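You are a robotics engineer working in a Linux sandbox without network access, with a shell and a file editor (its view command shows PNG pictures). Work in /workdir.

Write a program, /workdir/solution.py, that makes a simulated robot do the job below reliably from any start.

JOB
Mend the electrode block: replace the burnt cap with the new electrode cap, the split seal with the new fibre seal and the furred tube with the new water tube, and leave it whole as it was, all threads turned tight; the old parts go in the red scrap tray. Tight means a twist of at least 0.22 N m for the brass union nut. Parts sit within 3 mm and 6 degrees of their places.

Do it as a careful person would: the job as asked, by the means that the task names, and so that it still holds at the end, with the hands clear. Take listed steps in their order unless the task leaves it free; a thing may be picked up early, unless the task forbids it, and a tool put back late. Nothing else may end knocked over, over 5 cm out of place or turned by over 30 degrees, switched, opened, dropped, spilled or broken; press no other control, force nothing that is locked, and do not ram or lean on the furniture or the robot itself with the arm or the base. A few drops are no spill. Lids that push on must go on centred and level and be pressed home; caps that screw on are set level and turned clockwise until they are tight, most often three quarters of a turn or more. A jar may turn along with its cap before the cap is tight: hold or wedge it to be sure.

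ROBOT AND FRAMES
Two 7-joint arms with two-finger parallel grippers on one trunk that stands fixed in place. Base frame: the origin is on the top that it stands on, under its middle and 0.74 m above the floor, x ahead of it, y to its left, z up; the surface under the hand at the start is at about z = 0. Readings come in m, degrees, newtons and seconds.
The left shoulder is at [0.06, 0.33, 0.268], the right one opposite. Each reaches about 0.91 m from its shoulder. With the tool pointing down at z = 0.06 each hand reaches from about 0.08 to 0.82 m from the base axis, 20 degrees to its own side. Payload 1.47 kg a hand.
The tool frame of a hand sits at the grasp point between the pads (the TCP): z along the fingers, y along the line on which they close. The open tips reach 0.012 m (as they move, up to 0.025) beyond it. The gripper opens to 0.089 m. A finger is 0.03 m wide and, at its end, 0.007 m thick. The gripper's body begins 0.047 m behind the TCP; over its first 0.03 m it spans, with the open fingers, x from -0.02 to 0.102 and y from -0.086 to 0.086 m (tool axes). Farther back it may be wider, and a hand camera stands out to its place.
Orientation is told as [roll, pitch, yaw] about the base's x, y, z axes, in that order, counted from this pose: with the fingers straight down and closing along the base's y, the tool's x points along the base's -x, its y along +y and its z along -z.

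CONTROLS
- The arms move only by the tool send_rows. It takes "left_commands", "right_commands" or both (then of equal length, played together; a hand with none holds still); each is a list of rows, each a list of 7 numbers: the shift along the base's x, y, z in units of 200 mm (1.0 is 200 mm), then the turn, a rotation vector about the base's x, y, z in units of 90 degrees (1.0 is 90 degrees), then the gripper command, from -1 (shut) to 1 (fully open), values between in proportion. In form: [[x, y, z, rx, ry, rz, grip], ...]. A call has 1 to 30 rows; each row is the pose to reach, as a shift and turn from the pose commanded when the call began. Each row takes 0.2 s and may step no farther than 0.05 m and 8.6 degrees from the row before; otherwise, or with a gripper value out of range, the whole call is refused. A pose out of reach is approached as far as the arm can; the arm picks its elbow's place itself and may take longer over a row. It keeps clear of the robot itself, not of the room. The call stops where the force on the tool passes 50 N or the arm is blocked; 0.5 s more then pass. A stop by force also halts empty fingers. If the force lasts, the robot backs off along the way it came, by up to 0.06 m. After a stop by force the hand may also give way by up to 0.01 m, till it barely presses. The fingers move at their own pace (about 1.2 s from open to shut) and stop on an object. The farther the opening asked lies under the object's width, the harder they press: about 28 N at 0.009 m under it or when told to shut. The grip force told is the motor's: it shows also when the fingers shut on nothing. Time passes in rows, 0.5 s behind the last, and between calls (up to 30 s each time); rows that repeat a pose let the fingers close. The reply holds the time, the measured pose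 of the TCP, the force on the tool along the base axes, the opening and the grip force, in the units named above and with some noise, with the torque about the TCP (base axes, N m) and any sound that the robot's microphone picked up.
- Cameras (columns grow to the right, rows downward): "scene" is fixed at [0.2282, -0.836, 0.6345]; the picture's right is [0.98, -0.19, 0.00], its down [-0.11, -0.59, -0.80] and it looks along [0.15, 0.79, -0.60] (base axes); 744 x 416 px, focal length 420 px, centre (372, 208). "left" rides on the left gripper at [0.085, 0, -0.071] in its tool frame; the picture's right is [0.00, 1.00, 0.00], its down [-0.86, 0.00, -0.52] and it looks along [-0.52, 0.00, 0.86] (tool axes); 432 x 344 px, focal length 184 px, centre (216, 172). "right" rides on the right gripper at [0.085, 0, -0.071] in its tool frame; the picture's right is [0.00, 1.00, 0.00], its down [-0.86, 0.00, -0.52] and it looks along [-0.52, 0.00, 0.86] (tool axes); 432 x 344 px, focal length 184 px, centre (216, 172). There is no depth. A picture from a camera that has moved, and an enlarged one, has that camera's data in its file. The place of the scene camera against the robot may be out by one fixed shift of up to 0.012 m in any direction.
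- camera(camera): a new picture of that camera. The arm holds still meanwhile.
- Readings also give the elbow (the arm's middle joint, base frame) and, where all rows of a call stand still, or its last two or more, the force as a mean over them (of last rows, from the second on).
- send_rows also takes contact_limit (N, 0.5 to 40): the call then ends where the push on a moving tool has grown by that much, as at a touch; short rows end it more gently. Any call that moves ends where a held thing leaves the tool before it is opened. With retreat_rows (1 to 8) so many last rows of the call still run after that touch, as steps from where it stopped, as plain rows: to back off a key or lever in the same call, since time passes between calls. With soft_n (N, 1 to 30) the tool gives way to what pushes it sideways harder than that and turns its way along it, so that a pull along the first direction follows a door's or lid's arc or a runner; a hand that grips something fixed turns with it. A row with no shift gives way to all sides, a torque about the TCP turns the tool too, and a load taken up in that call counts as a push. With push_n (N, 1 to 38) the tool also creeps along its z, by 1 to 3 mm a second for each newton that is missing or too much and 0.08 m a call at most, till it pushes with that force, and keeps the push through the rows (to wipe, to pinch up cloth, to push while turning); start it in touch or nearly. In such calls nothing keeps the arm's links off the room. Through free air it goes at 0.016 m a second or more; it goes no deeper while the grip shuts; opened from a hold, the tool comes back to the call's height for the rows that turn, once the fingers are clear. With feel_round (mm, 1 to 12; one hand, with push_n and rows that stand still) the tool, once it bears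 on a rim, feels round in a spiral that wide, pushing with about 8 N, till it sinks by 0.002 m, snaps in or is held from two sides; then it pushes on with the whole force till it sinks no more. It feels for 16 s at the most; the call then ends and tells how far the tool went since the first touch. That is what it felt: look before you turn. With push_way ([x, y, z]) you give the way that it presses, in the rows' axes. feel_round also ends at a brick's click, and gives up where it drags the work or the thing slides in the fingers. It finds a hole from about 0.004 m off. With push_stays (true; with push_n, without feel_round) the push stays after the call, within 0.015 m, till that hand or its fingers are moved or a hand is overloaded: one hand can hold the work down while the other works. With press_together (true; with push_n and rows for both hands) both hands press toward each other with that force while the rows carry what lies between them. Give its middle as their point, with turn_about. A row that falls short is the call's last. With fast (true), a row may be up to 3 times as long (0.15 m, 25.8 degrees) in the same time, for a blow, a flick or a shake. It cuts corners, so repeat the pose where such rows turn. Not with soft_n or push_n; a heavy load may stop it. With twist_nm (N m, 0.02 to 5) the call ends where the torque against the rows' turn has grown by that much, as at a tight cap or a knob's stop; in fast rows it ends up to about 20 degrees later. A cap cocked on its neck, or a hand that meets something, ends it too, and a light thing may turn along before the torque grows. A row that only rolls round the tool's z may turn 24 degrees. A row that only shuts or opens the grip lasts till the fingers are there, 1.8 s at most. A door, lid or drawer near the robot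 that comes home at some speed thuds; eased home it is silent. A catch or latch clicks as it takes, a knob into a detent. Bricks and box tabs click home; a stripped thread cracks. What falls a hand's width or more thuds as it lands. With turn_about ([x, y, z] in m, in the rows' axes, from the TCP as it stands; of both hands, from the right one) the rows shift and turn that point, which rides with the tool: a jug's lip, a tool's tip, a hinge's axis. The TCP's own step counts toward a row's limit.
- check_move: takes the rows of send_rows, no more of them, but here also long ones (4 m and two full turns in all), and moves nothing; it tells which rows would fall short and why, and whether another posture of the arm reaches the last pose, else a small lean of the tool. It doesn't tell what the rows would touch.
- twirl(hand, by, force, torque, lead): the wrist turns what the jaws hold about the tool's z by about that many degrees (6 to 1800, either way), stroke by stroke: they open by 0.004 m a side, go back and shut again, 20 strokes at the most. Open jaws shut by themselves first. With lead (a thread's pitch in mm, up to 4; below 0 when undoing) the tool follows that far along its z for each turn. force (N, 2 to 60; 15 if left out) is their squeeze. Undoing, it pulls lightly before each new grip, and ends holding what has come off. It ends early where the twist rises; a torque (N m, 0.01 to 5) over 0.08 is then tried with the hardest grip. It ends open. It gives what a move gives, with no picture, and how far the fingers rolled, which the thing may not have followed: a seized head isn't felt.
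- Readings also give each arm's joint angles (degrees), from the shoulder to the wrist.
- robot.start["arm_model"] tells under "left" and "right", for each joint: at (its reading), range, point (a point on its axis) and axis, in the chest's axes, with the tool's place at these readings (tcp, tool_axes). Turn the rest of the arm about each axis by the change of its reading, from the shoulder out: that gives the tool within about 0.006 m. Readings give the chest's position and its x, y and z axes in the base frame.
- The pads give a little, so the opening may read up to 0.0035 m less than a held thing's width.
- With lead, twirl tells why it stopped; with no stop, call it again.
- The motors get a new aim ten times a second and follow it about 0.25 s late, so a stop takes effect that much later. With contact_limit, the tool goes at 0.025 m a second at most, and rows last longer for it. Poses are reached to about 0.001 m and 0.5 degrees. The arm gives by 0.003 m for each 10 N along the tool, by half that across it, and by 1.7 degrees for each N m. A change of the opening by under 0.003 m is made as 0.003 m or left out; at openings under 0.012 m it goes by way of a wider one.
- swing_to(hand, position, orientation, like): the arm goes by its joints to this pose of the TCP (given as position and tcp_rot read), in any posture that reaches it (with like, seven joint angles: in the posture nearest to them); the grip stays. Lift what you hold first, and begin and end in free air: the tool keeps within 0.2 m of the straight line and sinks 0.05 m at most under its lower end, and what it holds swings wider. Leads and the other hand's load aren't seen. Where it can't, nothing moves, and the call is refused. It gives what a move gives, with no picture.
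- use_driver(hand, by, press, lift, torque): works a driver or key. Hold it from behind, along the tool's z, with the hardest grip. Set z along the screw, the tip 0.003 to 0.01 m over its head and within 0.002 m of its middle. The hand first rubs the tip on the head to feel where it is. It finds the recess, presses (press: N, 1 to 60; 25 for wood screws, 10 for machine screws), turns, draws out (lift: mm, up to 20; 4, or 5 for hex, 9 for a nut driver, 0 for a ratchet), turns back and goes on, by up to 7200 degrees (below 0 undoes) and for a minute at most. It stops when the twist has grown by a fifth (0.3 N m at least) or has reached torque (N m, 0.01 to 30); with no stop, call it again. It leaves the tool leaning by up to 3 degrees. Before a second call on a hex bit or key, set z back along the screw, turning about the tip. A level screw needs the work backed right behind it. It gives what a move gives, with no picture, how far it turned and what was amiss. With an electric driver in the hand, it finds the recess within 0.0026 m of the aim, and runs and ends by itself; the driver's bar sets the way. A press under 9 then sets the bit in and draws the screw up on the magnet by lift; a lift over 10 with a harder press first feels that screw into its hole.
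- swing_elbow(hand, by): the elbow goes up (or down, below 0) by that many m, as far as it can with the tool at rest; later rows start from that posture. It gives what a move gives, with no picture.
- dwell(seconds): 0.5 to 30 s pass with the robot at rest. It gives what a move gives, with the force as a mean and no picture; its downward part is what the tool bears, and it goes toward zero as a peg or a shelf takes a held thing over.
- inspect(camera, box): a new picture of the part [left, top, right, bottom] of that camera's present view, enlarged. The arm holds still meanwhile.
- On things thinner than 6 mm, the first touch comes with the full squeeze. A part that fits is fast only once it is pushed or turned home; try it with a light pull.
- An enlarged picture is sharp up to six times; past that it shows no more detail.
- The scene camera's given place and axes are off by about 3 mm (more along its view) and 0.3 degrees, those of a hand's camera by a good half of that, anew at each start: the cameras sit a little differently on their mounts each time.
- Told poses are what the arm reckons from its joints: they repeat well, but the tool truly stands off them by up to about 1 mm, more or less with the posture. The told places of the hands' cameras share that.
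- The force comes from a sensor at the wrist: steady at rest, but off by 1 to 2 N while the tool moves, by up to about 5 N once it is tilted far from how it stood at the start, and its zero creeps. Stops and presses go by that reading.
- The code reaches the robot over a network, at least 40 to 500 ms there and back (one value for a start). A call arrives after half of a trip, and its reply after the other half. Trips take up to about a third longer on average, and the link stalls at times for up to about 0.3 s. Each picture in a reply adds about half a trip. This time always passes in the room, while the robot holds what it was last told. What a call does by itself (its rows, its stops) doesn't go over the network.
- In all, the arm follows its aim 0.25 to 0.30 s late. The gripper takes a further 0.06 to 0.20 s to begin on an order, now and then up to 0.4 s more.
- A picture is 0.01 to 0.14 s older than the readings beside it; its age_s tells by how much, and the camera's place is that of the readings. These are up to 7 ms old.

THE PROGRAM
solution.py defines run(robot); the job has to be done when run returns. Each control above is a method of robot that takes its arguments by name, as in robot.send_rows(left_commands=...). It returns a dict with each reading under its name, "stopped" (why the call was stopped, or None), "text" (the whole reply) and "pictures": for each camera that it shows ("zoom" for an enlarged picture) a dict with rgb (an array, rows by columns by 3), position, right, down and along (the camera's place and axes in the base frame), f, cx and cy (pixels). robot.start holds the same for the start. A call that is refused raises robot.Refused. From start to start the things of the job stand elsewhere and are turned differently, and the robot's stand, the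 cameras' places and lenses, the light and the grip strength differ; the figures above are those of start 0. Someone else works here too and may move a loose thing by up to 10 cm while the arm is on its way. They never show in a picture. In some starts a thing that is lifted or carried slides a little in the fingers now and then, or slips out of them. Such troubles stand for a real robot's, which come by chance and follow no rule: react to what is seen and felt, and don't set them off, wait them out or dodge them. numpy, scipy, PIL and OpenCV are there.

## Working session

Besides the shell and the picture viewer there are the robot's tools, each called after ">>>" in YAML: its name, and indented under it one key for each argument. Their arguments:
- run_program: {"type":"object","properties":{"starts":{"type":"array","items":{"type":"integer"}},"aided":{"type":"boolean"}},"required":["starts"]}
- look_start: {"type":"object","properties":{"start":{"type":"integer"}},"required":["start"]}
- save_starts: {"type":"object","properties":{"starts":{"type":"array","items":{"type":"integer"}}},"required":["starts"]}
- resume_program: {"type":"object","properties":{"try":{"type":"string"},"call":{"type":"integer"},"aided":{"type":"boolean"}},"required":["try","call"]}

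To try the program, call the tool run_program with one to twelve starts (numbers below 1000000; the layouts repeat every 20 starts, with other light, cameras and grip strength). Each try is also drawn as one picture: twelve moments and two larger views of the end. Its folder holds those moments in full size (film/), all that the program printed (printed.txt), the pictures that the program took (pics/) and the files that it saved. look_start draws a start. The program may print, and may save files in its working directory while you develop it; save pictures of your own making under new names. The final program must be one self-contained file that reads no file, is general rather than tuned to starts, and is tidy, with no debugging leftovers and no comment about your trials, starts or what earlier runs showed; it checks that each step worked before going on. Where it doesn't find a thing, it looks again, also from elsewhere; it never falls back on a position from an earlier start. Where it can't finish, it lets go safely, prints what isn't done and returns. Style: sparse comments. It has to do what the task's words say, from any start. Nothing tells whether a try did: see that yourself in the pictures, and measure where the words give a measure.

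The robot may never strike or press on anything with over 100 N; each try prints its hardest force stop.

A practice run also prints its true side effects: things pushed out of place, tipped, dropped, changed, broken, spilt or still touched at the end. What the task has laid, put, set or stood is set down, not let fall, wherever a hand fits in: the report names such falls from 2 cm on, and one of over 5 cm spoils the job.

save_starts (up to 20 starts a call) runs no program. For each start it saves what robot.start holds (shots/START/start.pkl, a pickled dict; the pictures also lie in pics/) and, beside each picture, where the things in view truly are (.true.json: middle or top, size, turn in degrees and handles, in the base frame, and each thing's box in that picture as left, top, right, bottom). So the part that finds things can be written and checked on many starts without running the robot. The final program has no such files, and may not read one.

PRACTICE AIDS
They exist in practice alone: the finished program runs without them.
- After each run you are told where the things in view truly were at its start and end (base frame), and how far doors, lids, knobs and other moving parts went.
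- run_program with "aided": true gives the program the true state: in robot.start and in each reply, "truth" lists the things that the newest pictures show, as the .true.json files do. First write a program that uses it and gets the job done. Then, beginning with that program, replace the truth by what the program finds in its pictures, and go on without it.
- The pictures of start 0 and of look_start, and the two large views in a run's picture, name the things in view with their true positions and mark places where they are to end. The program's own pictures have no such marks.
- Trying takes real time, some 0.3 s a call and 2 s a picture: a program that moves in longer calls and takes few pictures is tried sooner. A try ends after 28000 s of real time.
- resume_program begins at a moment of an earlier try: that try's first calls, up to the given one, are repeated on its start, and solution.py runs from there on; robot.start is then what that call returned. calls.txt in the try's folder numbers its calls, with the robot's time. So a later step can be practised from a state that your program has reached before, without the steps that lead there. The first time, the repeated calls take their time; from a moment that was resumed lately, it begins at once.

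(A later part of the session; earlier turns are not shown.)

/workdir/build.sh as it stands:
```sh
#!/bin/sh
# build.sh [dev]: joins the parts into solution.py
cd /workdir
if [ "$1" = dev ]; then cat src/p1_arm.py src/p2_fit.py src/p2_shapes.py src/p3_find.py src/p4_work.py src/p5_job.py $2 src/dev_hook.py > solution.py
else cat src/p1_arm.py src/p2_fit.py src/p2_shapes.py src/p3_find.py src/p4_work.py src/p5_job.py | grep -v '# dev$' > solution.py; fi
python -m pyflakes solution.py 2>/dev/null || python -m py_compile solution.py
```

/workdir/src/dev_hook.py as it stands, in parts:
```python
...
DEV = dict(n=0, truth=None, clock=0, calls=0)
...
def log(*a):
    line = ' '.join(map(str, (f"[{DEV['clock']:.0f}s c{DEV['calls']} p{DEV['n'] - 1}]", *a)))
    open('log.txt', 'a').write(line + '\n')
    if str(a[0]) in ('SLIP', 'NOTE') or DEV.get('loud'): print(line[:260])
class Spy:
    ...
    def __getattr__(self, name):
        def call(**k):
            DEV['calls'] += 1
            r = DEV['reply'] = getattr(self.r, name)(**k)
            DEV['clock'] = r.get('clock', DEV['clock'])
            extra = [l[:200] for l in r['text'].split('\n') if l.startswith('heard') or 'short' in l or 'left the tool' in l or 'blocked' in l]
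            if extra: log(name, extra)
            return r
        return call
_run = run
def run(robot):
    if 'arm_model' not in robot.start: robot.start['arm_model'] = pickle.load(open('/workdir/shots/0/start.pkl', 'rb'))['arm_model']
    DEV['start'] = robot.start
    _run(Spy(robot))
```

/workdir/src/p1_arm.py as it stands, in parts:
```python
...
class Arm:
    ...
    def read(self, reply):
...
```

View /workdir/runs/030_start28/film.png

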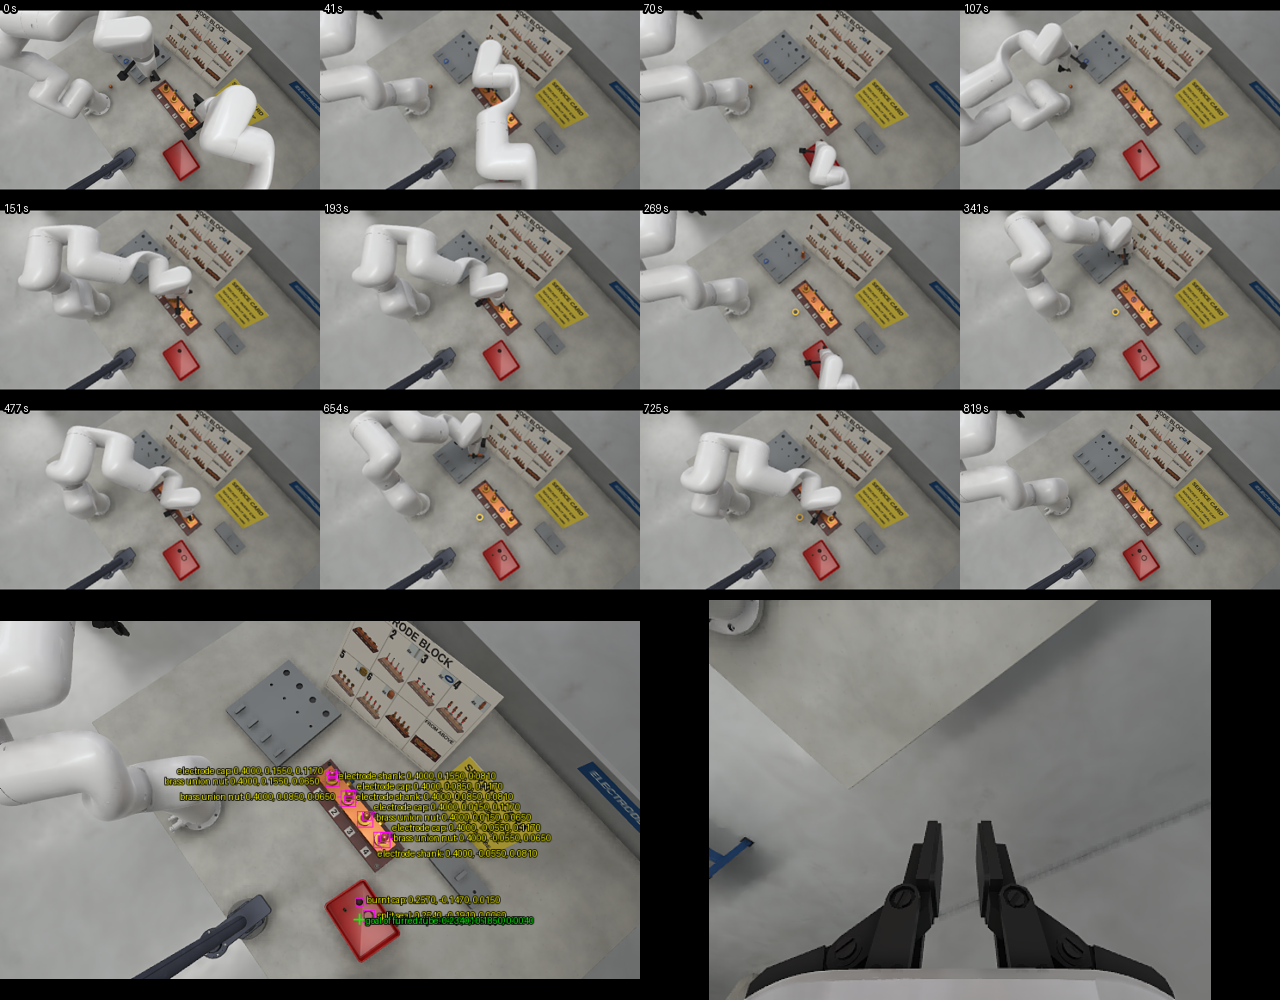

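```bash
cd /workdir; cp -r src keep/src_v3; cut -c1-230 runs/030_start28/log.txt; grep -n -B6 -A6 "NOTE short" runs/030_start27/log.txt | cut -c1-200
```

```text
[35s c12 p3] bench [398.42 152.85   0.  ] [508.93 509.89  18.  ] [456.23 386.52  18.  ] [ 232.07 -187.18   32.  ]
[46s c20 p7] calibrate right [400.28 154.65   0.07] [ 0.02 -0.11 -0.24] [-0.11 -0.08 -0.05] 0.57
[49s c22 p8] locate [400.11 154.38 106.08] off [-0.17 -0.27  0.08] q 0.7
[49s c22 p8]    colour burnt cap 1.0
[56s c28 p8] grip burnt cap 0.02 27.6 [0. 0. 1.] [-5.07  0.    0.  ]
[58s c29 p8] send_rows ['heard: pop']
[71s c34 p9] lower burnt cap True [-0.01 -0.17  0.28]
[71s c35 p10] red 1.0 [ 256.69 -147.      4.  ]
[92s c49 p14] calibrate left [399.13  84.94  -0.03] [ 0.66  0.7  -0.87] [ 0.15  0.62 -0.11] 0.66
[97s c53 p16] locate [399.25 154.96   0.28] off [-0.29  0.02  0.28] q 0.58
[104s c57 p18]   hyp 0.65 1.19 0.0
[104s c57 p18]   hyp 0.22 1.04 0.06
[104s c57 p18]   hyp 0.22 1.04 0.06
[104s c57 p18]   hyp 0.26 1.02 0.01
[104s c57 p18]   hyp 0.32 1.0 0.0
[104s c57 p18]   hyp 0.34 0.99 0.0
[104s c57 p18]   hyp 0.25 0.99 0.16
[104s c57 p18]   hyp 0.28 0.98 0.11
[104s c57 p18] recognise new cap [171.6  373.84   8.57] (array([169.01, 375.44,  -0.57]), array([0.  , 0.02, 1.  ]), np.float64(0.9228051979247838))
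[110s c60 p19] locate [167.61 375.97  -0.56] off [-1.4   0.52  0.  ] q 0.83
[110s c60 p19]    colour new cap 1.0
[119s c67 p19] grip new cap 0.02 28.3 [0. 0. 1.] [174.78 -20.86   0.  ]
[127s c70 p20] regard new cap was [ 2.29  0.   30.84] [-20.25  -0.  ] seen [ 3.34  0.28 31.11] [-21.9   -0.15] q [0.96 0.92 0.42 0.41 0.87 0.83]
[131s c74 p20] insert new cap None [-0.23  0.11  6.9 ]
[134s c75 p20] insert new cap {'force': 8, 'soft_n': 1} [0.93 0.81 1.67]
[142s c79 p20] send_rows ['heard: snap']
[142s c79 p20] press [-1.   0.6 21.3] [ 0.55 -0.86  2.62]
[145s c82 p21] locate [399.27 155.13 106.22] off [ 0.02  0.16 -0.06] q 0.74
[145s c82 p21]    colour new cap 1.0
[148s c84 p22] locate [517.81 331.06  18.06] off [-1.9   0.84  0.06] q 1.0
[154s c88 p24] locate [399.09  85.07   0.35] off [-0.04  0.13  0.35] q 0.62
[160s c90 p25] locate [399.41  85.16  54.15] off [ 0.32  0.09 -0.2 ] q 0.53
[160s c90 p25]    colour nut 0.64
[172s c95 p25] undo 0 [ 1.1  1.5 -0.1] [ 0.13 -0.28 -0.03] 0.0376 [ 31.5   3.    4.2 138.7  -0.4  38.  150.3]
[181s c98 p25] undo 1 [ 2.1  2.2 -0.1] [-0.06 -0.03 -0.04] 0.0376 [ 28.9   3.1   6.7 138.2  -0.6  38.9 150.1]
[189s c100 p25] undo 2 [ 1.7  2.1 -0.3] [ 0.07 -0.21 -0.03] 0.038 [ 26.8   2.8   8.8 138.3  -0.7  38.9 150.2]
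[197s c102 p25] undo 3 [ 1.9  2.6 -0.2] [-0.02 -0.17  0.  ] 0.0376 [ 24.8   2.3  10.8 138.6  -0.5  38.6 149.7]
[211s c106 p25] lower nut True [0.03 0.53 1.1 ]
[216s c109 p26] locate [398.51  84.82  48.36] off [-0.58 -0.25  0.  ] q 0.64
[216s c109 p26]    colour shank 1.0
[221s c112 p26] grip shank 0.0196 27.9 [0. 0. 1.] [39.16  0.    0.  ]
[227s c115 p27] regard shank was [-0.71  0.   60.64] [0.1 0. ] seen [-0.98  0.2  61.38] [-0.7   0.04] q [0.62 0.57 0.31 0.23 0.61 0.54]
[234s c120 p27] insert shank None [-0.31 -0.03 -0.18]
[247s c127 p28] worn? split seal 0.8464646464646465 0.0
[248s c129 p29] locate [400.02  84.64  62.13] off [ 0.93 -0.43 -0.23] q 0.68
[248s c129 p29]    colour split seal 0.87
[257s c136 p29] grip split seal 0.0288 13.5 [0. 0. 1.] [-44.25   0.     0.  ]
[270s c142 p30] lower split seal True [0.72 0.47 0.03]
[270s c143 p31] red 1.0 [ 253.64 -191.58    4.  ]
[285s c151 p33]   hyp 0.51 1.26 0.0
[285s c151 p33]   hyp 0.21 1.05 0.0
[285s c151 p33]   hyp 0.21 0.99 0.0
[285s c151 p33]   hyp 0.22 0.98 0.0
[285s c151 p33]   hyp 0.18 0.96 0.0
[285s c151 p33]   hyp 0.15 0.92 0.47
[285s c151 p33]   hyp 0.14 0.85 0.27
[285s c151 p33]   hyp 0.18 0.86 0.39
[285s c151 p33] recognise seal [330.48 438.32  31.91] (array([328.45, 438.91,  25.03]), array([-0.01, -0.03,  1.  ]), np.float64(0.8865140226700836))
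[293s c154 p34] locate [327.55 439.39  24.78] off [-0.91  0.48 -0.25] q 0.74
[293s c154 p34]    colour seal 1.0
[298s c157 p34] grip seal 0.0295 16.0 [0. 0. 1.] [-177.92    0.      0.  ]
[306s c160 p35] regard seal was [-0.46  0.   24.62] [0.2 0. ] seen [-0.22  0.8  24.94] [ 0.41 -0.03] q [0.8  0.74 0.73 0.15 0.75 0.67]
[313s c165 p35] insert seal None [ 0.38  0.06 -1.9 ]
[314s c166 p35] worn? furred tube 0.0 0.92
[316s c168 p36] locate [399.18  84.93  30.38] off [ 0.09 -0.14  0.02] q 0.98
[316s c168 p36]    colour tube 0.99
[317s c170 p37] locate [398.69  83.65  62.24] off [-0.4  -1.42 -0.11] q 0.46
[317s c170 p37]    colour seal 0.88
[318s c172 p38] locate [398.33  83.81  62.24] off [-0.76 -1.26 -0.12] q 0.46
[318s c172 p38]    colour seal 0.88
[323s c175 p38] grip seal 0.0295 15.7 [0. 0. 1.] [44.16  0.    0.  ]
[326s c178 p39] regard seal was [-0.08  0.   24.96] [0.3 0. ] seen [-0.66  0.39 24.62] [-0.4  -0.02] q [0.81 0.76 0.25 0.16 0.74 0.68]
[330s c180 p39] insert seal None [-0.07  0.1  -0.87]
[333s c183 p40] locate [398.72  84.41  62.24] off [-0.37 -0.66 -0.11] q 0.47
[333s c183 p40]    colour seal 0.88
[337s c185 p41] locate [517.86 331.22   5.88] off [ 0.05  0.16 -0.12] q 0.63
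[337s c185 p41]    colour shank 1.0
[342s c188 p41] grip shank 0.0196 27.9 [0. 0. 1.] [60.13  0.    0.  ]
[348s c191 p42] regard shank was [-0.32 -0.   59.93] [-0.3  0. ] seen [-0.07  0.09 60.53] [-1.26  0.27] q [0.64 0.58 0.31 0.29 0.56 0.5 ]
[354s c193 p42] insert shank None [ 1.02  0.4  -0.87]
[358s c196 p43] locate [282.28  96.57  -0.26] off [ 0.28  0.57 -0.26] q 0.61
[358s c196 p43]    colour nut 0.85
[363s c200 p43] grip nut 0.0373 27.3 [0. 0. 1.] [13.49  0.    0.  ]
[368s c203 p44] regard nut was [-0.31  0.   34.06] [0. 0.] seen [-1.18  0.16 34.53] [-0.45 -0.06] q [0.86 0.81 0.16 0.14 0.8  0.75]
[377s c207 p44] insert nut None [-0.43 -0.52  2.92]
[389s c213 p44] screw 0 False -149.1 [-0.7  1.7  0.2] [-0.27 -0.02  0.01] 0.0373 15.8
[402s c218 p44] screw 1 False -150.5 [3.  0.2 0.2] [-0.03 -0.11  0.03] 0.0373 15.3
[413s c223 p44] screw 2 False -149.8 [-0.6  1.2  0.2] [-0.18 -0.07  0.04] 0.038 16.3
[423s c227 p44] screw 3 True -44.4 [ 1.2 -1.5  0. ] [-0.08 -0.1  -0.03] 0.0376 16.5
[435s c240 p44] twists [0.   0.   0.04 0.05 0.09 0.07 0.13 0.2  0.2  0.25 0.28 0.27 0.36 0.36]
[440s c243 p45] locate [399.31  85.21  54.12] off [ 0.22  0.14 -0.24] q 0.5
[440s c243 p45]    colour nut 0.62
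[444s c247 p47] locate [399.23  14.92   0.11] off [ 0.52 -0.02  0.11] q 0.62
[451s c249 p48] locate [399.34  15.22  53.91] off [ 0.11  0.3  -0.2 ] q 0.53
[451s c249 p48]    colour nut 0.64
[464s c256 p48] undo 0 [1.  2.7 0.5] [-0.03 -0.07 -0.01] 0.0373 [ 46.3  10.7  -3.6 128.6   1.   40.9 147.5]
[473s c258 p48] undo 1 [0.5 3.  0.7] [-0.08 -0.09 -0.03] 0.038 [ 46.4  10.7  -3.6 128.2   0.9  41.5 150. ]
[481s c260 p48] undo 2 [1.5 3.  0.4] [-0.09  0.05 -0.04] 0.038 [ 45.7  10.5  -2.9 128.    0.4  42.  150.6]
[490s c263 p48] undo 3 [1.3 2.5 0.2] [ 0.03 -0.2   0.01] 0.0373 [ 44.7  10.   -2.  128.7   0.7  41.3 149.9]
[504s c267 p48] lower nut True [ 0.39 -0.64  0.5 ]
[509s c270 p49] locate [398.74  14.77  48.21] off [-0.5  -0.15  0.1 ] q 0.54
[509s c270 p49]    colour shank 1.0
[516s c274 p49] grip shank 0.0196 27.9 [0. 0. 1.] [37.11  0.    0.  ]
[522s c277 p50] regard shank was [ 0.56  0.   59.99] [0.1 0. ] seen [ 0.21  0.06 60.92] [-0.6   0.31] q [0.69 0.64 0.33 0.27 0.6  0.54]
[527s c280 p50] insert shank None [ 0.09  0.11 -0.42]
[540s c287 p51] worn? split seal 0.0 0.8747474747474747
[540s c287 p51] worn? furred tube 0.8211382113821138 0.008130081300813009
[541s c289 p52] locate [399.83  14.83  30.15] off [ 0.6  -0.09  0.04] q 0.93
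[541s c289 p52]    colour furred tube 0.93
[547s c293 p52] grip furred tube 0.0076 27.7 [0. 0. 1.] [-29.52   0.     0.  ]
[562s c299 p53] lower furred tube True [0.49 0.37 0.35]
[562s c300 p54] red 1.0 [ 213.3  -138.61    4.  ]
[575s c307 p55] locate [454.22 387.49   6.04] off [-2.01  0.98  0.04] q 0.84
[575s c307 p55]    colour tube 0.99
[583s c313 p55] grip tube 0.0076 27.5 [0. 0. 1.] [68.12  0.    0.  ]
[590s c316 p56] regard tube was [ 0.07  0.   62.96] [-0.2 -0. ] seen [ 0.03  0.08 63.45] [-0.09  0.05] q [0.87 0.82 0.68 0.56 0.8  0.73]
[594s c319 p56] insert tube None [ 0.19  0.07 15.34]
[613s c320 p56] insert tube {'force': 6, 'rows': 2, 'feel_round': 4} [ 1.52  0.18 -1.56]
[616s c323 p57] locate [399.42  14.98  30.14] off [0.19 0.07 0.03] q 0.99
[616s c323 p57]    colour tube 0.99
[618s c325 p58] locate [398.6   15.18  62.  ] off [-0.64  0.26 -0.11] q 0.48
[618s c325 p58]    colour seal 0.86
[621s c327 p59] locate [517.22 330.79   5.73] off [-0.59 -0.27 -0.27] q 0.61
[621s c327 p59]    colour shank 1.0
[631s c334 p59] grip shank 0.0196 27.9 [0. 0. 1.] [60.13  0.    0.  ]
[634s c336 p59] send_rows ['stopped in row 5 (left hand): the held thing left the tool; the commanded pose is now the measured one']
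[636s c337 p59] SLIP shank [517.2  330.36 110.93] 0.0 22.6
[639s c341 p61] locate [508.59 340.08   5.71] off [-8.63  9.29 -0.02] q 0.19
[639s c341 p61]    colour shank 0.51
[645s c345 p63]   hyp 0.48 1.18 0.0
[645s c345 p63]   hyp 0.48 1.18 0.0
[645s c345 p63]   hyp 0.48 1.18 0.0
[645s c345 p63]   hyp 0.48 1.18 0.0
[645s c345 p63]   hyp 0.27 1.05 0.03
[645s c345 p63]   hyp 0.27 1.05 0.03
[645s c345 p63]   hyp 0.31 1.05 0.0
[645s c345 p63]   hyp 0.31 1.05 0.0
[645s c345 p63] recognise shank [517.26 330.32  32.  ] (array([515.46, 335.79,  33.61]), array([-0.71,  0.7 , -0.09]), np.float64(0.8309191251098644))
[653s c347 p64] locate [515.91 335.25  33.65] off [ 0.44 -0.54  0.04] q 0.62
[653s c347 p64]    colour shank 1.0
[658s c350 p64] grip shank 0.0193 28.4 [-0.71  0.7  -0.09] [-45.48   0.     0.  ]
[668s c354 p64] lower shank True [0.03 0.03 0.11]
[676s c359 p66]   hyp 0.49 1.15 0.0
[676s c359 p66]   hyp 0.5 1.14 0.0
[676s c359 p66]   hyp 0.49 1.14 0.0
[676s c359 p66]   hyp 0.49 1.14 0.0
[676s c359 p66]   hyp 0.28 1.06 0.0
[676s c359 p66]   hyp 0.28 1.05 0.0
[676s c359 p66]   hyp 0.28 1.05 0.0
[676s c359 p66]   hyp 0.28 1.05 0.0
[676s c359 p66] recognise shank [162.04 -23.91  14.  ] (array([142.53, -58.39,  15.04]), array([ 0.48,  0.87, -0.1 ]), np.float64(0.8201826708814117))
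[685s c361 p67] locate [143.31 -58.57  15.09] off [ 0.77 -0.18  0.04] q 0.66
[685s c361 p67]    colour shank 1.0
[692s c366 p67] grip shank 0.0193 28.2 [ 0.48  0.87 -0.1 ] [61.47 60.    0.  ]
[702s c369 p67] lower shank True [-0.31 -0.54 -0.08]
[707s c372 p68] locate [160.64 -24.65   0.12] off [-1.36 -0.65  0.12] q 0.54
[707s c372 p68]    colour shank 1.0
[713s c375 p68] grip shank 0.02 28.2 [0. 0. 1.] [-13.93   0.     0.  ]
[718s c378 p69] regard shank was [ 0.42  0.   59.98] [-0.1 -0. ] seen [ 0.08  0.24 60.63] [-0.79 -0.14] q [0.62 0.57 0.31 0.28 0.54 0.49]
[724s c380 p69] insert shank None [ 0.36 -0.01 -0.84]
[728s c383 p70] locate [282.63  59.66  -0.3 ] off [ 0.63 -0.34 -0.3 ] q 0.6
[728s c383 p70]    colour nut 0.86
[737s c390 p70] grip nut 0.0373 27.5 [0. 0. 1.] [9.43 0.   0.  ]
[742s c393 p71] regard nut was [ 0.   0.  35.3] [ 0. -0.] seen [-0.88  0.15 35.62] [-0.38 -0.27] q [0.88 0.83 0.09 0.14 0.8  0.75]
[750s c396 p71] insert nut None [ 0.93  0.51 -1.04]
[763s c402 p71] screw 0 False -147.3 [2.4 1.7 0. ] [-0.08 -0.26  0.02] 0.0373 15.8
[776s c407 p71] screw 1 False -150.5 [-0.3  2.1  0.3] [-0.12 -0.3  -0.01] 0.0373 15.4
[788s c412 p71] screw 2 False -149.4 [0.3 3.3 0.1] [-0.03 -0.29  0.03] 0.038 18.2
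[799s c417 p71] screw 3 True -50.4 [-0.2 -2.4 -0.1] [-0.11 -0.33 -0.1 ] 0.0376 16.8
[807s c426 p71] twists [0.   0.   0.1  0.14 0.13 0.13 0.13 0.17 0.34 0.34]
[811s c429 p72] locate [399.48  15.39  53.96] off [ 0.24  0.48 -0.16] q 0.52
[811s c429 p72]    colour nut 0.62
107-[517s c278 p52] locate [331.76 209.51   6.06] off [-0.04 -2.27  0.06] q 0.96
108-[517s c278 p52]    colour tube 1.0
109-[522s c281 p52] grip tube 0.008 28.1 [0. 0. 1.] [36.5  0.   0. ]
110-[528s c284 p53] regard tube was [ 0.25 -0.   62.94] [0.2 0. ] seen [ 0.32  0.75 63.59] [ 0.23 -0.13] q [0.69 0.61 0.45 0.43 0.68 0.37]
111-[534s c288 p53] insert tube None [-0.04 -0.02 14.33]
112-[552s c289 p53] insert tube {'force': 6, 'rows': 2, 'feel_round': 4} [-2.19  0.53 -1.87]
113:[556s c291 p53] NOTE short [ 393.  -131.8  149.3] [ 399.23 -134.59  153.28] [ 41.8  24.7  14.3  98.   -6.3  59.3 -90.7]
114-[560s c295 p54] locate [ 399.54 -134.99   30.33] off [ 0.31 -0.4   0.05] q 0.96
115-[560s c295 p54]    colour tube 1.0
116-[562s c297 p55] locate [ 399.21 -134.17   61.88] off [-0.02  0.42 -0.4 ] q 0.62
117-[562s c297 p55]    colour seal 0.89
118-[565s c299 p56] locate [371.79 134.95   6.1 ] off [0.38 0.47 0.1 ] q 0.55
119-[565s c299 p56]    colour shank 1.0
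```

```bash
cd /workdir && ls runs/030_start28/film runs/030_start26/film; python - <<'E'
import cv2,glob,numpy as np
ims=[]
for r in ('030_start26','030_start27','030_start28'):
    f=sorted(glob.glob(f'runs/{r}/film/*'))
    i=cv2.imread([x for x in f if 'end' not in x][-1]); print(f[-1],i.shape)
    hsv=cv2.cvtColor(i,cv2.COLOR_BGR2HSV); m=((hsv[...,0]<4)|(hsv[...,0]>176))&(hsv[...,1]>150)&(hsv[...,2]>90)
    ys,xs=np.nonzero(m); cx,cy=int(np.median(xs)),int(np.median(ys))
    i=np.pad(i,((100,100),(100,100),(0,0)))
    ims.append(cv2.resize(i[cy+30:cy+170,cx+30:cx+170],None,fx=3.5,fy=3.5,interpolation=cv2.INTER_CUBIC))
cv2.imwrite('tmp/a.png',np.hstack(ims))
E
```

```text
runs/030_start26/film:
00_0s.png
01_35s.png
02_71s.png
03_97s.png
04_122s.png
05_153s.png
06_221s.png
07_278s.png
08_343s.png
09_424s.png
10_589s.png
11_675s.png

runs/030_start28/film:
00_0s.png
01_41s.png
02_70s.png
03_107s.png
04_151s.png
05_193s.png
06_269s.png
07_341s.png
08_477s.png
09_654s.png
10_725s.png
11_819s.png
runs/030_start26/film/11_675s.png (400, 640, 3)
runs/030_start27/film/11_668s.png (400, 640, 3)
runs/030_start28/film/11_819s.png (400, 640, 3)
```

View /workdir/tmp/a.png

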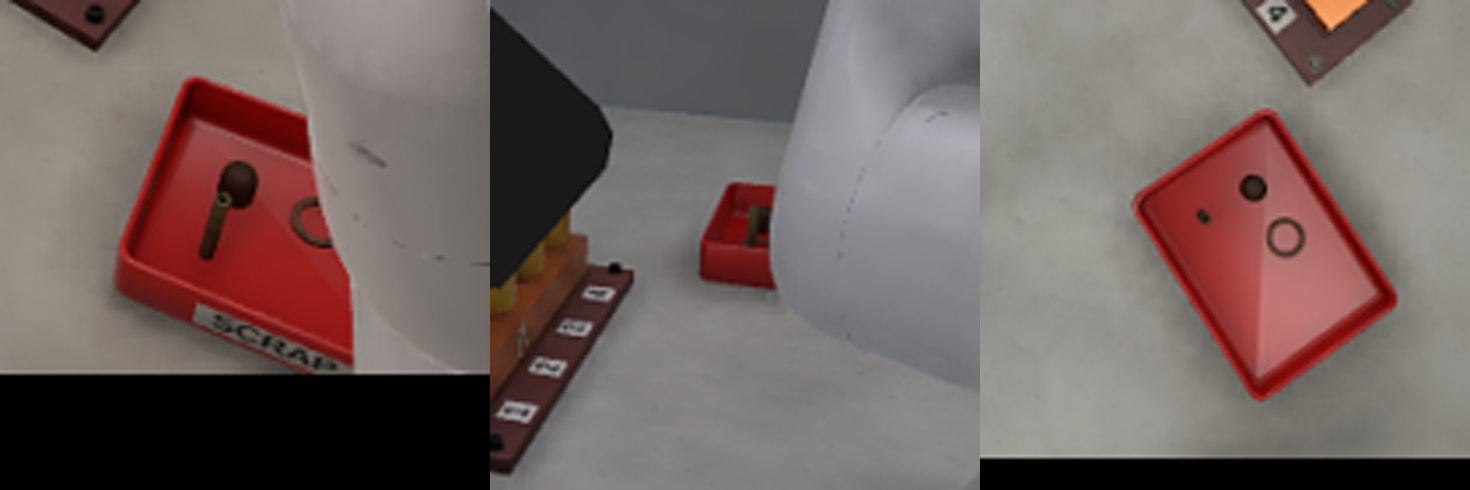

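```bash
cd /workdir && sed -n 286,296p runs/030_start27/calls.txt | cut -c1-700
```

```text
286 530.1 s send_rows
287 530.9 s send_rows
288 533.5 s send_rows
289 552.1 s send_rows
290 554.0 s send_rows
291 556.5 s send_rows
292 557.8 s send_rows
293 558.9 s swing_to
294 560.2 s send_rows
295 560.3 s inspect
296 561.5 s send_rows
```

```bash
cd /workdir && python - <<'E'
p='src/dev_hook.py'; s=open(p).read()
s=s.replace("""            if extra: log(name, extra)
""","""            if extra: log(name, extra)
            side = k.get('hand') or k.get('camera') or ('left' if 'left_commands' in k else 'right')
            rows = k.get(side + '_commands')
            g = lambda n: np.array(r[f'{side}_{n}'], float)
            if name not in ('camera', 'inspect'): open('moves.txt', 'a').write(' '.join(map(str, (DEV['calls'], f"{DEV['clock']:.1f}", side[0], sys._getframe(2).f_code.co_name + '<' + sys._getframe(3).f_code.co_name + '<' + sys._getframe(4).f_code.co_name + '<' + sys._getframe(5).f_code.co_name,
                (len(rows), np.array(rows[-1][:3]) * 200) if rows else name, {a: b for a, b in k.items() if 'commands' not in a and a not in ('like', 'position', 'orientation', 'hand')}, '->', g('position') * 1000, g('tcp_rot'), 'F', g('wrist_force'), 'w', g('gripper_width'), g('grip_force'), 'j', g('joint angles').round().astype(int), (r['stopped'] or '')[:90]))).replace('array', '') + '\\n')
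""")
open(p,'w').write(s)
E
./build.sh dev
```

```text
(no output)
```

>>> run_program:
  starts: [30,31,32,33,34,35]

```text
start 30: the program ran to its end; ended at 708 s after 400 calls; force stops 0; side effects: none; picture: runs/031_start30/film.png
truly, at the start (base frame, m): electrode shank middle [0.4, 0.155, 0.081], turned -90.0 degrees; fibre seal middle [0.303, 0.455, 0.028], turned -111.0 degrees; electrode shank middle [0.4, 0.085, 0.081], turned -90.0 degrees; water tube middle [0.396, 0.356, 0.032], turned -111.0 degrees; electrode shank middle [0.4, 0.015, 0.081], turned -90.0 degrees; electrode shank middle [0.4, -0.055, 0.081], turned -90.0 degrees; brass union nut middle [0.4, 0.155, 0.065], turned -90.0 degrees; electrode cap middle [0.261, 0.154, 0.011], turned 96.0 degrees; brass union nut middle [0.4, 0.085, 0.065], turned -90.0 degrees; electrode cap middle [0.4, 0.085, 0.117], turned -90.0 degrees; brass union nut middle [0.4, 0.015, 0.065], turned -90.0 degrees; electrode cap middle [0.4, 0.015, 0.117], turned -90.0 degrees; brass union nut middle [0.4, -0.055, 0.065], turned -90.0 degrees; electrode cap middle [0.4, -0.055, 0.117], turned -90.0 degrees; burnt cap middle [0.4, 0.155, 0.117], turned -90.0 degrees; scrap tray top [0.367, -0.228, 0.004], turned -82.0 degrees
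truly, at the end (base frame, m): electrode shank middle [0.4, 0.155, 0.081], turned -90.0 degrees; fibre seal middle [0.4, 0.085, 0.064], turned 126.0 degrees; electrode shank middle [0.4, 0.085, 0.081], turned -107.0 degrees; water tube middle [0.4, 0.015, 0.056], turned -140.0 degrees; electrode shank middle [0.4, 0.015, 0.081], turned -113.0 degrees; electrode shank middle [0.4, -0.055, 0.081], turned -90.0 degrees; brass union nut middle [0.4, 0.155, 0.065], turned -90.0 degrees; electrode cap middle [0.4, 0.155, 0.117], turned 110.0 degrees; brass union nut middle [0.4, 0.085, 0.065], turned 112.0 degrees; electrode cap middle [0.4, 0.085, 0.117], turned -107.0 degrees; brass union nut middle [0.4, 0.015, 0.065], turned 48.0 degrees; electrode cap middle [0.4, 0.015, 0.117], turned -113.0 degrees; brass union nut middle [0.4, -0.055, 0.065], turned -90.0 degrees; electrode cap middle [0.4, -0.055, 0.117], turned -90.0 degrees; burnt cap middle [0.382, -0.185, 0.015], turned -121.0 degrees; split seal middle [0.388, -0.231, 0.006], turned -73.0 degrees
Trying again: the nut was not between the fingers.
[573s c325 p63] NOTE slid tube [-2.78 -0.3   2.19] [-0.28  0.67] 0.7
The block is mended.

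start 31: the program ran to its end; ended at 739 s after 376 calls; force stops 0; side effects: none; picture: runs/031_start31/film.png
truly, at the start (base frame, m): electrode shank middle [0.35, 0.055, 0.081], turned -90.0 degrees; fibre seal middle [0.303, 0.298, 0.028], turned -94.0 degrees; electrode shank middle [0.35, -0.015, 0.081], turned -90.0 degrees; water tube middle [0.42, 0.229, 0.032], turned -94.0 degrees; electrode shank middle [0.35, -0.085, 0.081], turned -90.0 degrees; electrode shank middle [0.35, -0.155, 0.081], turned -90.0 degrees; brass union nut middle [0.35, 0.055, 0.065], turned -90.0 degrees; brass union nut middle [0.35, -0.015, 0.065], turned -90.0 degrees; electrode cap middle [0.35, -0.015, 0.117], turned -90.0 degrees; brass union nut middle [0.35, -0.085, 0.065], turned -90.0 degrees; electrode cap middle [0.35, -0.085, 0.117], turned -90.0 degrees; brass union nut middle [0.35, -0.155, 0.065], turned -90.0 degrees; electrode cap middle [0.35, -0.155, 0.117], turned -90.0 degrees; burnt cap middle [0.35, 0.055, 0.117], turned -90.0 degrees; scrap tray top [0.217, -0.249, 0.004], turned -66.0 degrees; red scrap tray middle [0.217, -0.249, 0.018], turned -66.0 degrees
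truly, at the end (base frame, m): electrode shank middle [0.35, 0.055, 0.081], turned -90.0 degrees; fibre seal middle [0.35, -0.015, 0.064], turned 126.0 degrees; electrode shank middle [0.35, -0.015, 0.081], turned -119.0 degrees; water tube middle [0.35, -0.085, 0.056], turned -134.0 degrees; electrode shank middle [0.349, -0.085, 0.081], turned -122.0 degrees; electrode shank middle [0.35, -0.155, 0.081], turned -90.0 degrees; brass union nut middle [0.35, 0.055, 0.065], turned -90.0 degrees; electrode cap middle [0.35, 0.055, 0.117], turned 110.0 degrees; brass union nut middle [0.35, -0.015, 0.065], turned 92.0 degrees; electrode cap middle [0.35, -0.015, 0.117], turned -119.0 degrees; brass union nut middle [0.35, -0.085, 0.065], turned 101.0 degrees; electrode cap middle [0.349, -0.085, 0.117], turned -122.0 degrees; brass union nut middle [0.35, -0.155, 0.065], turned -90.0 degrees; electrode cap middle [0.35, -0.155, 0.117], turned -90.0 degrees; burnt cap middle [0.225, -0.197, 0.015], turned 141.0 degrees; split seal middle [0.26, -0.28, 0.006], turned 160.0 degrees
Trying again: the new cap was not between the fingers.
The block is mended.

start 32: the program ran to its end; ended at 198 s after 118 calls; force stops 0; side effects: none; picture: runs/031_start32/film.png
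truly, at the start (base frame, m): electrode shank middle [0.35, 0.105, 0.081], turned -90.0 degrees; fibre seal middle [0.279, 0.351, 0.028], turned -78.0 degrees; electrode shank middle [0.35, 0.035, 0.081], turned -90.0 degrees; water tube middle [0.41, 0.316, 0.032], turned -78.0 degrees; electrode shank middle [0.35, -0.035, 0.081], turned -90.0 degrees; electrode shank middle [0.35, -0.105, 0.081], turned -90.0 degrees; brass union nut middle [0.35, 0.105, 0.065], turned -90.0 degrees; brass union nut middle [0.35, 0.035, 0.065], turned -90.0 degrees; electrode cap middle [0.35, 0.035, 0.117], turned -90.0 degrees; brass union nut middle [0.35, -0.035, 0.065], turned -90.0 degrees; electrode cap middle [0.35, -0.035, 0.117], turned -90.0 degrees; brass union nut middle [0.35, -0.105, 0.065], turned -90.0 degrees; electrode cap middle [0.35, -0.105, 0.117], turned -90.0 degrees; burnt cap middle [0.35, 0.105, 0.117], turned -90.0 degrees; scrap tray top [0.289, -0.349, 0.004], turned -58.0 degrees; grey parts board middle [0.465, -0.31, 0.013], turned -90.0 degrees
truly, at the end (base frame, m): electrode shank middle [0.35, 0.105, 0.081], turned -90.0 degrees; fibre seal middle [0.279, 0.351, 0.028], turned -78.0 degrees; electrode shank middle [0.35, 0.035, 0.081], turned -90.0 degrees; water tube middle [0.41, 0.316, 0.032], turned -78.0 degrees; electrode shank middle [0.35, -0.035, 0.081], turned -90.0 degrees; electrode shank middle [0.35, -0.105, 0.081], turned -90.0 degrees; brass union nut middle [0.35, 0.105, 0.065], turned -90.0 degrees; electrode cap middle [0.159, -0.18, 0.01], turned -116.0 degrees; brass union nut middle [0.35, 0.035, 0.065], turned -90.0 degrees; electrode cap middle [0.35, 0.035, 0.117], turned -90.0 degrees; brass union nut middle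 [0.35, -0.035, 0.065], turned -90.0 degrees; electrode cap middle [0.35, -0.035, 0.117], turned -90.0 degrees; brass union nut middle [0.35, -0.105, 0.065], turned -90.0 degrees; electrode cap middle [0.35, -0.105, 0.117], turned -90.0 degrees
[114s c62 p19] SLIP new cap [172.75 136.26 153.43] 0.0 23.1
Trying again: the new cap slipped.
[140s c77 p23] SLIP new cap [164.24  86.29 163.32] 0.0 22.8
Trying again: the new cap slipped.
[176s c100 p30] NOTE short [ 161.5 -177.7  180.5] [ 153.65 -278.24   50.19] [ 109.6   19.2  -37.5  103.9   18.3   67.7 -143.9]
Trying again: the left arm refused a move (it found no way there; nothing moved).
[178s c103 p30] NOTE short [ 161.3 -177.2  189.8] [ 153.65 -278.24   50.19] [ 109.5   18.3  -37.5  103.2   17.6   68.9 -143.3]
Trying again: the left arm refused a move (it found no way there; nothing moved).
[181s c106 p30] NOTE short [ 161.3 -177.2  189.8] [ 153.65 -278.24   50.19] [ 109.5   18.3  -37.5  103.2   17.6   68.9 -143.3]
Trying again: the left arm refused a move (it found no way there; nothing moved).
[183s c109 p30] NOTE short [ 161.3 -177.2  189.8] [ 153.65 -278.24   50.19] [ 109.5   18.3  -37.5  103.2   17.6   68.9 -143.3]
Stopped: the left arm refused a move (it found no way there; nothing moved).
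Not done: the burnt cap is not replaced.
Not done: the split seal is not replaced.
Not done: the furred tube is not replaced.

start 33: the program ran to its end; ended at 686 s after 349 calls; force stops 0; side effects: none; picture: runs/031_start33/film.png
truly, at the start (base frame, m): electrode shank middle [0.4, 0.005, 0.081], turned -90.0 degrees; fibre seal middle [0.279, 0.287, 0.028], turned -90.0 degrees; electrode shank middle [0.4, -0.065, 0.081], turned -90.0 degrees; water tube middle [0.401, 0.228, 0.032], turned -90.0 degrees; electrode shank middle [0.4, -0.135, 0.081], turned -90.0 degrees; electrode shank middle [0.4, -0.205, 0.081], turned -90.0 degrees; brass union nut middle [0.4, 0.005, 0.065], turned -90.0 degrees; electrode cap middle [0.537, 0.002, 0.011], turned 177.0 degrees; brass union nut middle [0.4, -0.065, 0.065], turned -90.0 degrees; electrode cap middle [0.4, -0.065, 0.117], turned -90.0 degrees; brass union nut middle [0.4, -0.135, 0.065], turned -90.0 degrees; electrode cap middle [0.4, -0.135, 0.117], turned -90.0 degrees; brass union nut middle [0.4, -0.205, 0.065], turned -90.0 degrees; electrode cap middle [0.4, -0.205, 0.117], turned -90.0 degrees; burnt cap middle [0.4, 0.005, 0.117], turned -90.0 degrees; scrap tray top [0.299, -0.401, 0.004], turned -119.0 degrees
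truly, at the end (base frame, m): electrode shank middle [0.4, 0.005, 0.081], turned -90.0 degrees; fibre seal middle [0.4, -0.065, 0.064], turned 132.0 degrees; electrode shank middle [0.4, -0.065, 0.081], turned -118.0 degrees; water tube middle [0.4, -0.135, 0.056], turned -127.0 degrees; electrode shank middle [0.4, -0.135, 0.081], turned -123.0 degrees; electrode shank middle [0.4, -0.205, 0.081], turned -90.0 degrees; brass union nut middle [0.4, 0.005, 0.065], turned -90.0 degrees; electrode cap middle [0.4, 0.005, 0.117], turned -177.0 degrees; brass union nut middle [0.4, -0.065, 0.065], turned 106.0 degrees; electrode cap middle [0.4, -0.065, 0.117], turned -118.0 degrees; brass union nut middle [0.4, -0.135, 0.065], turned 87.0 degrees; electrode cap middle [0.4, -0.135, 0.117], turned -123.0 degrees; brass union nut middle [0.4, -0.205, 0.065], turned -90.0 degrees; electrode cap middle [0.4, -0.205, 0.117], turned -90.0 degrees; burnt cap middle [0.336, -0.377, 0.015], turned -145.0 degrees; split seal middle [0.315, -0.416, 0.006], turned -107.0 degrees
The block is mended.

start 34: the program ran to its end; ended at 756 s after 436 calls; force stops 0; side effects: none; picture: runs/031_start34/film.png
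truly, at the start (base frame, m): electrode shank middle [0.4, 0.155, 0.081], turned -90.0 degrees; fibre seal middle [0.201, 0.335, 0.028], turned -64.0 degrees; electrode shank middle [0.4, 0.085, 0.081], turned -90.0 degrees; water tube middle [0.337, 0.336, 0.032], turned -64.0 degrees; electrode shank middle [0.4, 0.015, 0.081], turned -90.0 degrees; electrode shank middle [0.4, -0.055, 0.081], turned -90.0 degrees; brass union nut middle [0.4, 0.155, 0.065], turned -90.0 degrees; electrode cap middle [0.225, 0.098, 0.011], turned -35.0 degrees; brass union nut middle [0.4, 0.085, 0.065], turned -90.0 degrees; electrode cap middle [0.4, 0.085, 0.117], turned -90.0 degrees; brass union nut middle [0.4, 0.015, 0.065], turned -90.0 degrees; electrode cap middle [0.4, 0.015, 0.117], turned -90.0 degrees; brass union nut middle [0.4, -0.055, 0.065], turned -90.0 degrees; electrode cap middle [0.4, -0.055, 0.117], turned -90.0 degrees; burnt cap middle [0.4, 0.155, 0.117], turned -90.0 degrees; scrap tray top [0.256, -0.241, 0.004], turned -95.0 degrees
truly, at the end (base frame, m): electrode shank middle [0.4, 0.155, 0.081], turned -90.0 degrees; electrode shank middle [0.4, 0.085, 0.081], turned -107.0 degrees; water tube middle [0.4, 0.015, 0.056], turned -107.0 degrees; electrode shank middle [0.4, 0.015, 0.081], turned -113.0 degrees; electrode shank middle [0.4, -0.055, 0.081], turned -90.0 degrees; brass union nut middle [0.4, 0.155, 0.065], turned -90.0 degrees; electrode cap middle [0.4, 0.155, 0.117], turned -105.0 degrees; brass union nut middle [0.4, 0.085, 0.065], turned 112.0 degrees; electrode cap middle [0.4, 0.085, 0.117], turned -107.0 degrees; brass union nut middle [0.4, 0.015, 0.065], turned 104.0 degrees; electrode cap middle [0.4, 0.015, 0.117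], turned -113.0 degrees; brass union nut middle [0.4, -0.055, 0.065], turned -90.0 degrees; electrode cap middle [0.4, -0.055, 0.117], turned -90.0 degrees; burnt cap middle [0.279, -0.203, 0.015], turned -125.0 degrees; split seal middle [0.276, -0.247, 0.006], turned -84.0 degrees; furred tube middle [0.235, -0.194, 0.03], turned -79.0 degrees
[108s c60 p19] SLIP new cap [223.98  98.34 119.15] 0.0 23.5
Trying again: the new cap slipped.
[178s c98 p30] NOTE lowered new cap True [-1.17 -0.24  5.1 ]
The block is mended.

start 35: the program ran to its end; ended at 778 s after 418 calls; force stops 0; side effects: none; picture: runs/031_start35/film.png
truly, at the start (base frame, m): electrode shank middle [0.4, -0.095, 0.081], turned -90.0 degrees; fibre seal middle [0.179, 0.123, 0.028], turned -79.0 degrees; electrode shank middle [0.4, -0.165, 0.081], turned -90.0 degrees; water tube middle [0.311, 0.087, 0.032], turned -79.0 degrees; electrode shank middle [0.4, -0.235, 0.081], turned -90.0 degrees; electrode shank middle [0.4, -0.305, 0.081], turned -90.0 degrees; brass union nut middle [0.4, -0.095, 0.065], turned -90.0 degrees; electrode cap middle [0.229, -0.222, 0.011], turned -137.0 degrees; brass union nut middle [0.4, -0.165, 0.065], turned -90.0 degrees; electrode cap middle [0.4, -0.165, 0.117], turned -90.0 degrees; brass union nut middle [0.4, -0.235, 0.065], turned -90.0 degrees; electrode cap middle [0.4, -0.235, 0.117], turned -90.0 degrees; brass union nut middle [0.4, -0.305, 0.065], turned -90.0 degrees; electrode cap middle [0.4, -0.305, 0.117], turned -90.0 degrees; burnt cap middle [0.4, -0.095, 0.117], turned -90.0 degrees; scrap tray top [0.36, -0.539, 0.004], turned -113.0 degrees
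truly, at the end (base frame, m): electrode shank middle [0.4, -0.095, 0.081], turned -90.0 degrees; fibre seal middle [0.4, -0.165, 0.064], turned -51.0 degrees; electrode shank middle [0.4, -0.165, 0.081], turned -129.0 degrees; electrode shank middle [0.4, -0.235, 0.081], turned -127.0 degrees; electrode shank middle [0.4, -0.305, 0.081], turned -90.0 degrees; brass union nut middle [0.4, -0.095, 0.065], turned -90.0 degrees; electrode cap middle [0.4, -0.095, 0.117], turned -39.0 degrees; brass union nut middle [0.4, -0.165, 0.065], turned 91.0 degrees; electrode cap middle [0.4, -0.165, 0.117], turned -129.0 degrees; brass union nut middle [0.4, -0.235, 0.065], turned 91.0 degrees; electrode cap middle [0.4, -0.235, 0.117], turned -127.0 degrees; brass union nut middle [0.4, -0.305, 0.065], turned -90.0 degrees; electrode cap middle [0.4, -0.305, 0.117], turned -90.0 degrees; burnt cap middle [0.359, -0.582, 0.014], turned -170.0 degrees; split seal middle [0.383, -0.528, 0.006], turned 139.0 degrees; scrap tray top [0.36, -0.539, 0.004], turned -113.0 degrees
[59s c26 p8] SLIP burnt cap [ 332.22 -484.59  190.58] 0.0 23.3
Trying again: the burnt cap slipped.
[104s c51 p17] SLIP burnt cap [ 176.89 -422.94   31.63] 0.0 23.1
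Trying again: the burnt cap slipped.
[570s c292 p59] NOTE short [ 289.9 -240.4  186.2] [ 282.  -240.    56.4] [  68.8   30.4   -0.9   82.3    0.3   67.4 -100.6]
Trying again: the left arm refused a move (it found no way there; nothing moved).
[572s c295 p59] NOTE short [ 288.8 -239.9  217.5] [ 282.  -240.    56.4] [  68.4   29.3   -0.3   78.9   -0.1   71.9 -101.3]
Trying again: the left arm refused a move (it found no way there; nothing moved).
[573s c297 p59] NOTE short [ 288.9 -240.   217.5] [ 282.  -240.    56.4] [  68.4   29.3   -0.3   78.9   -0.1   71.9 -101.2]
The block is mended.
```

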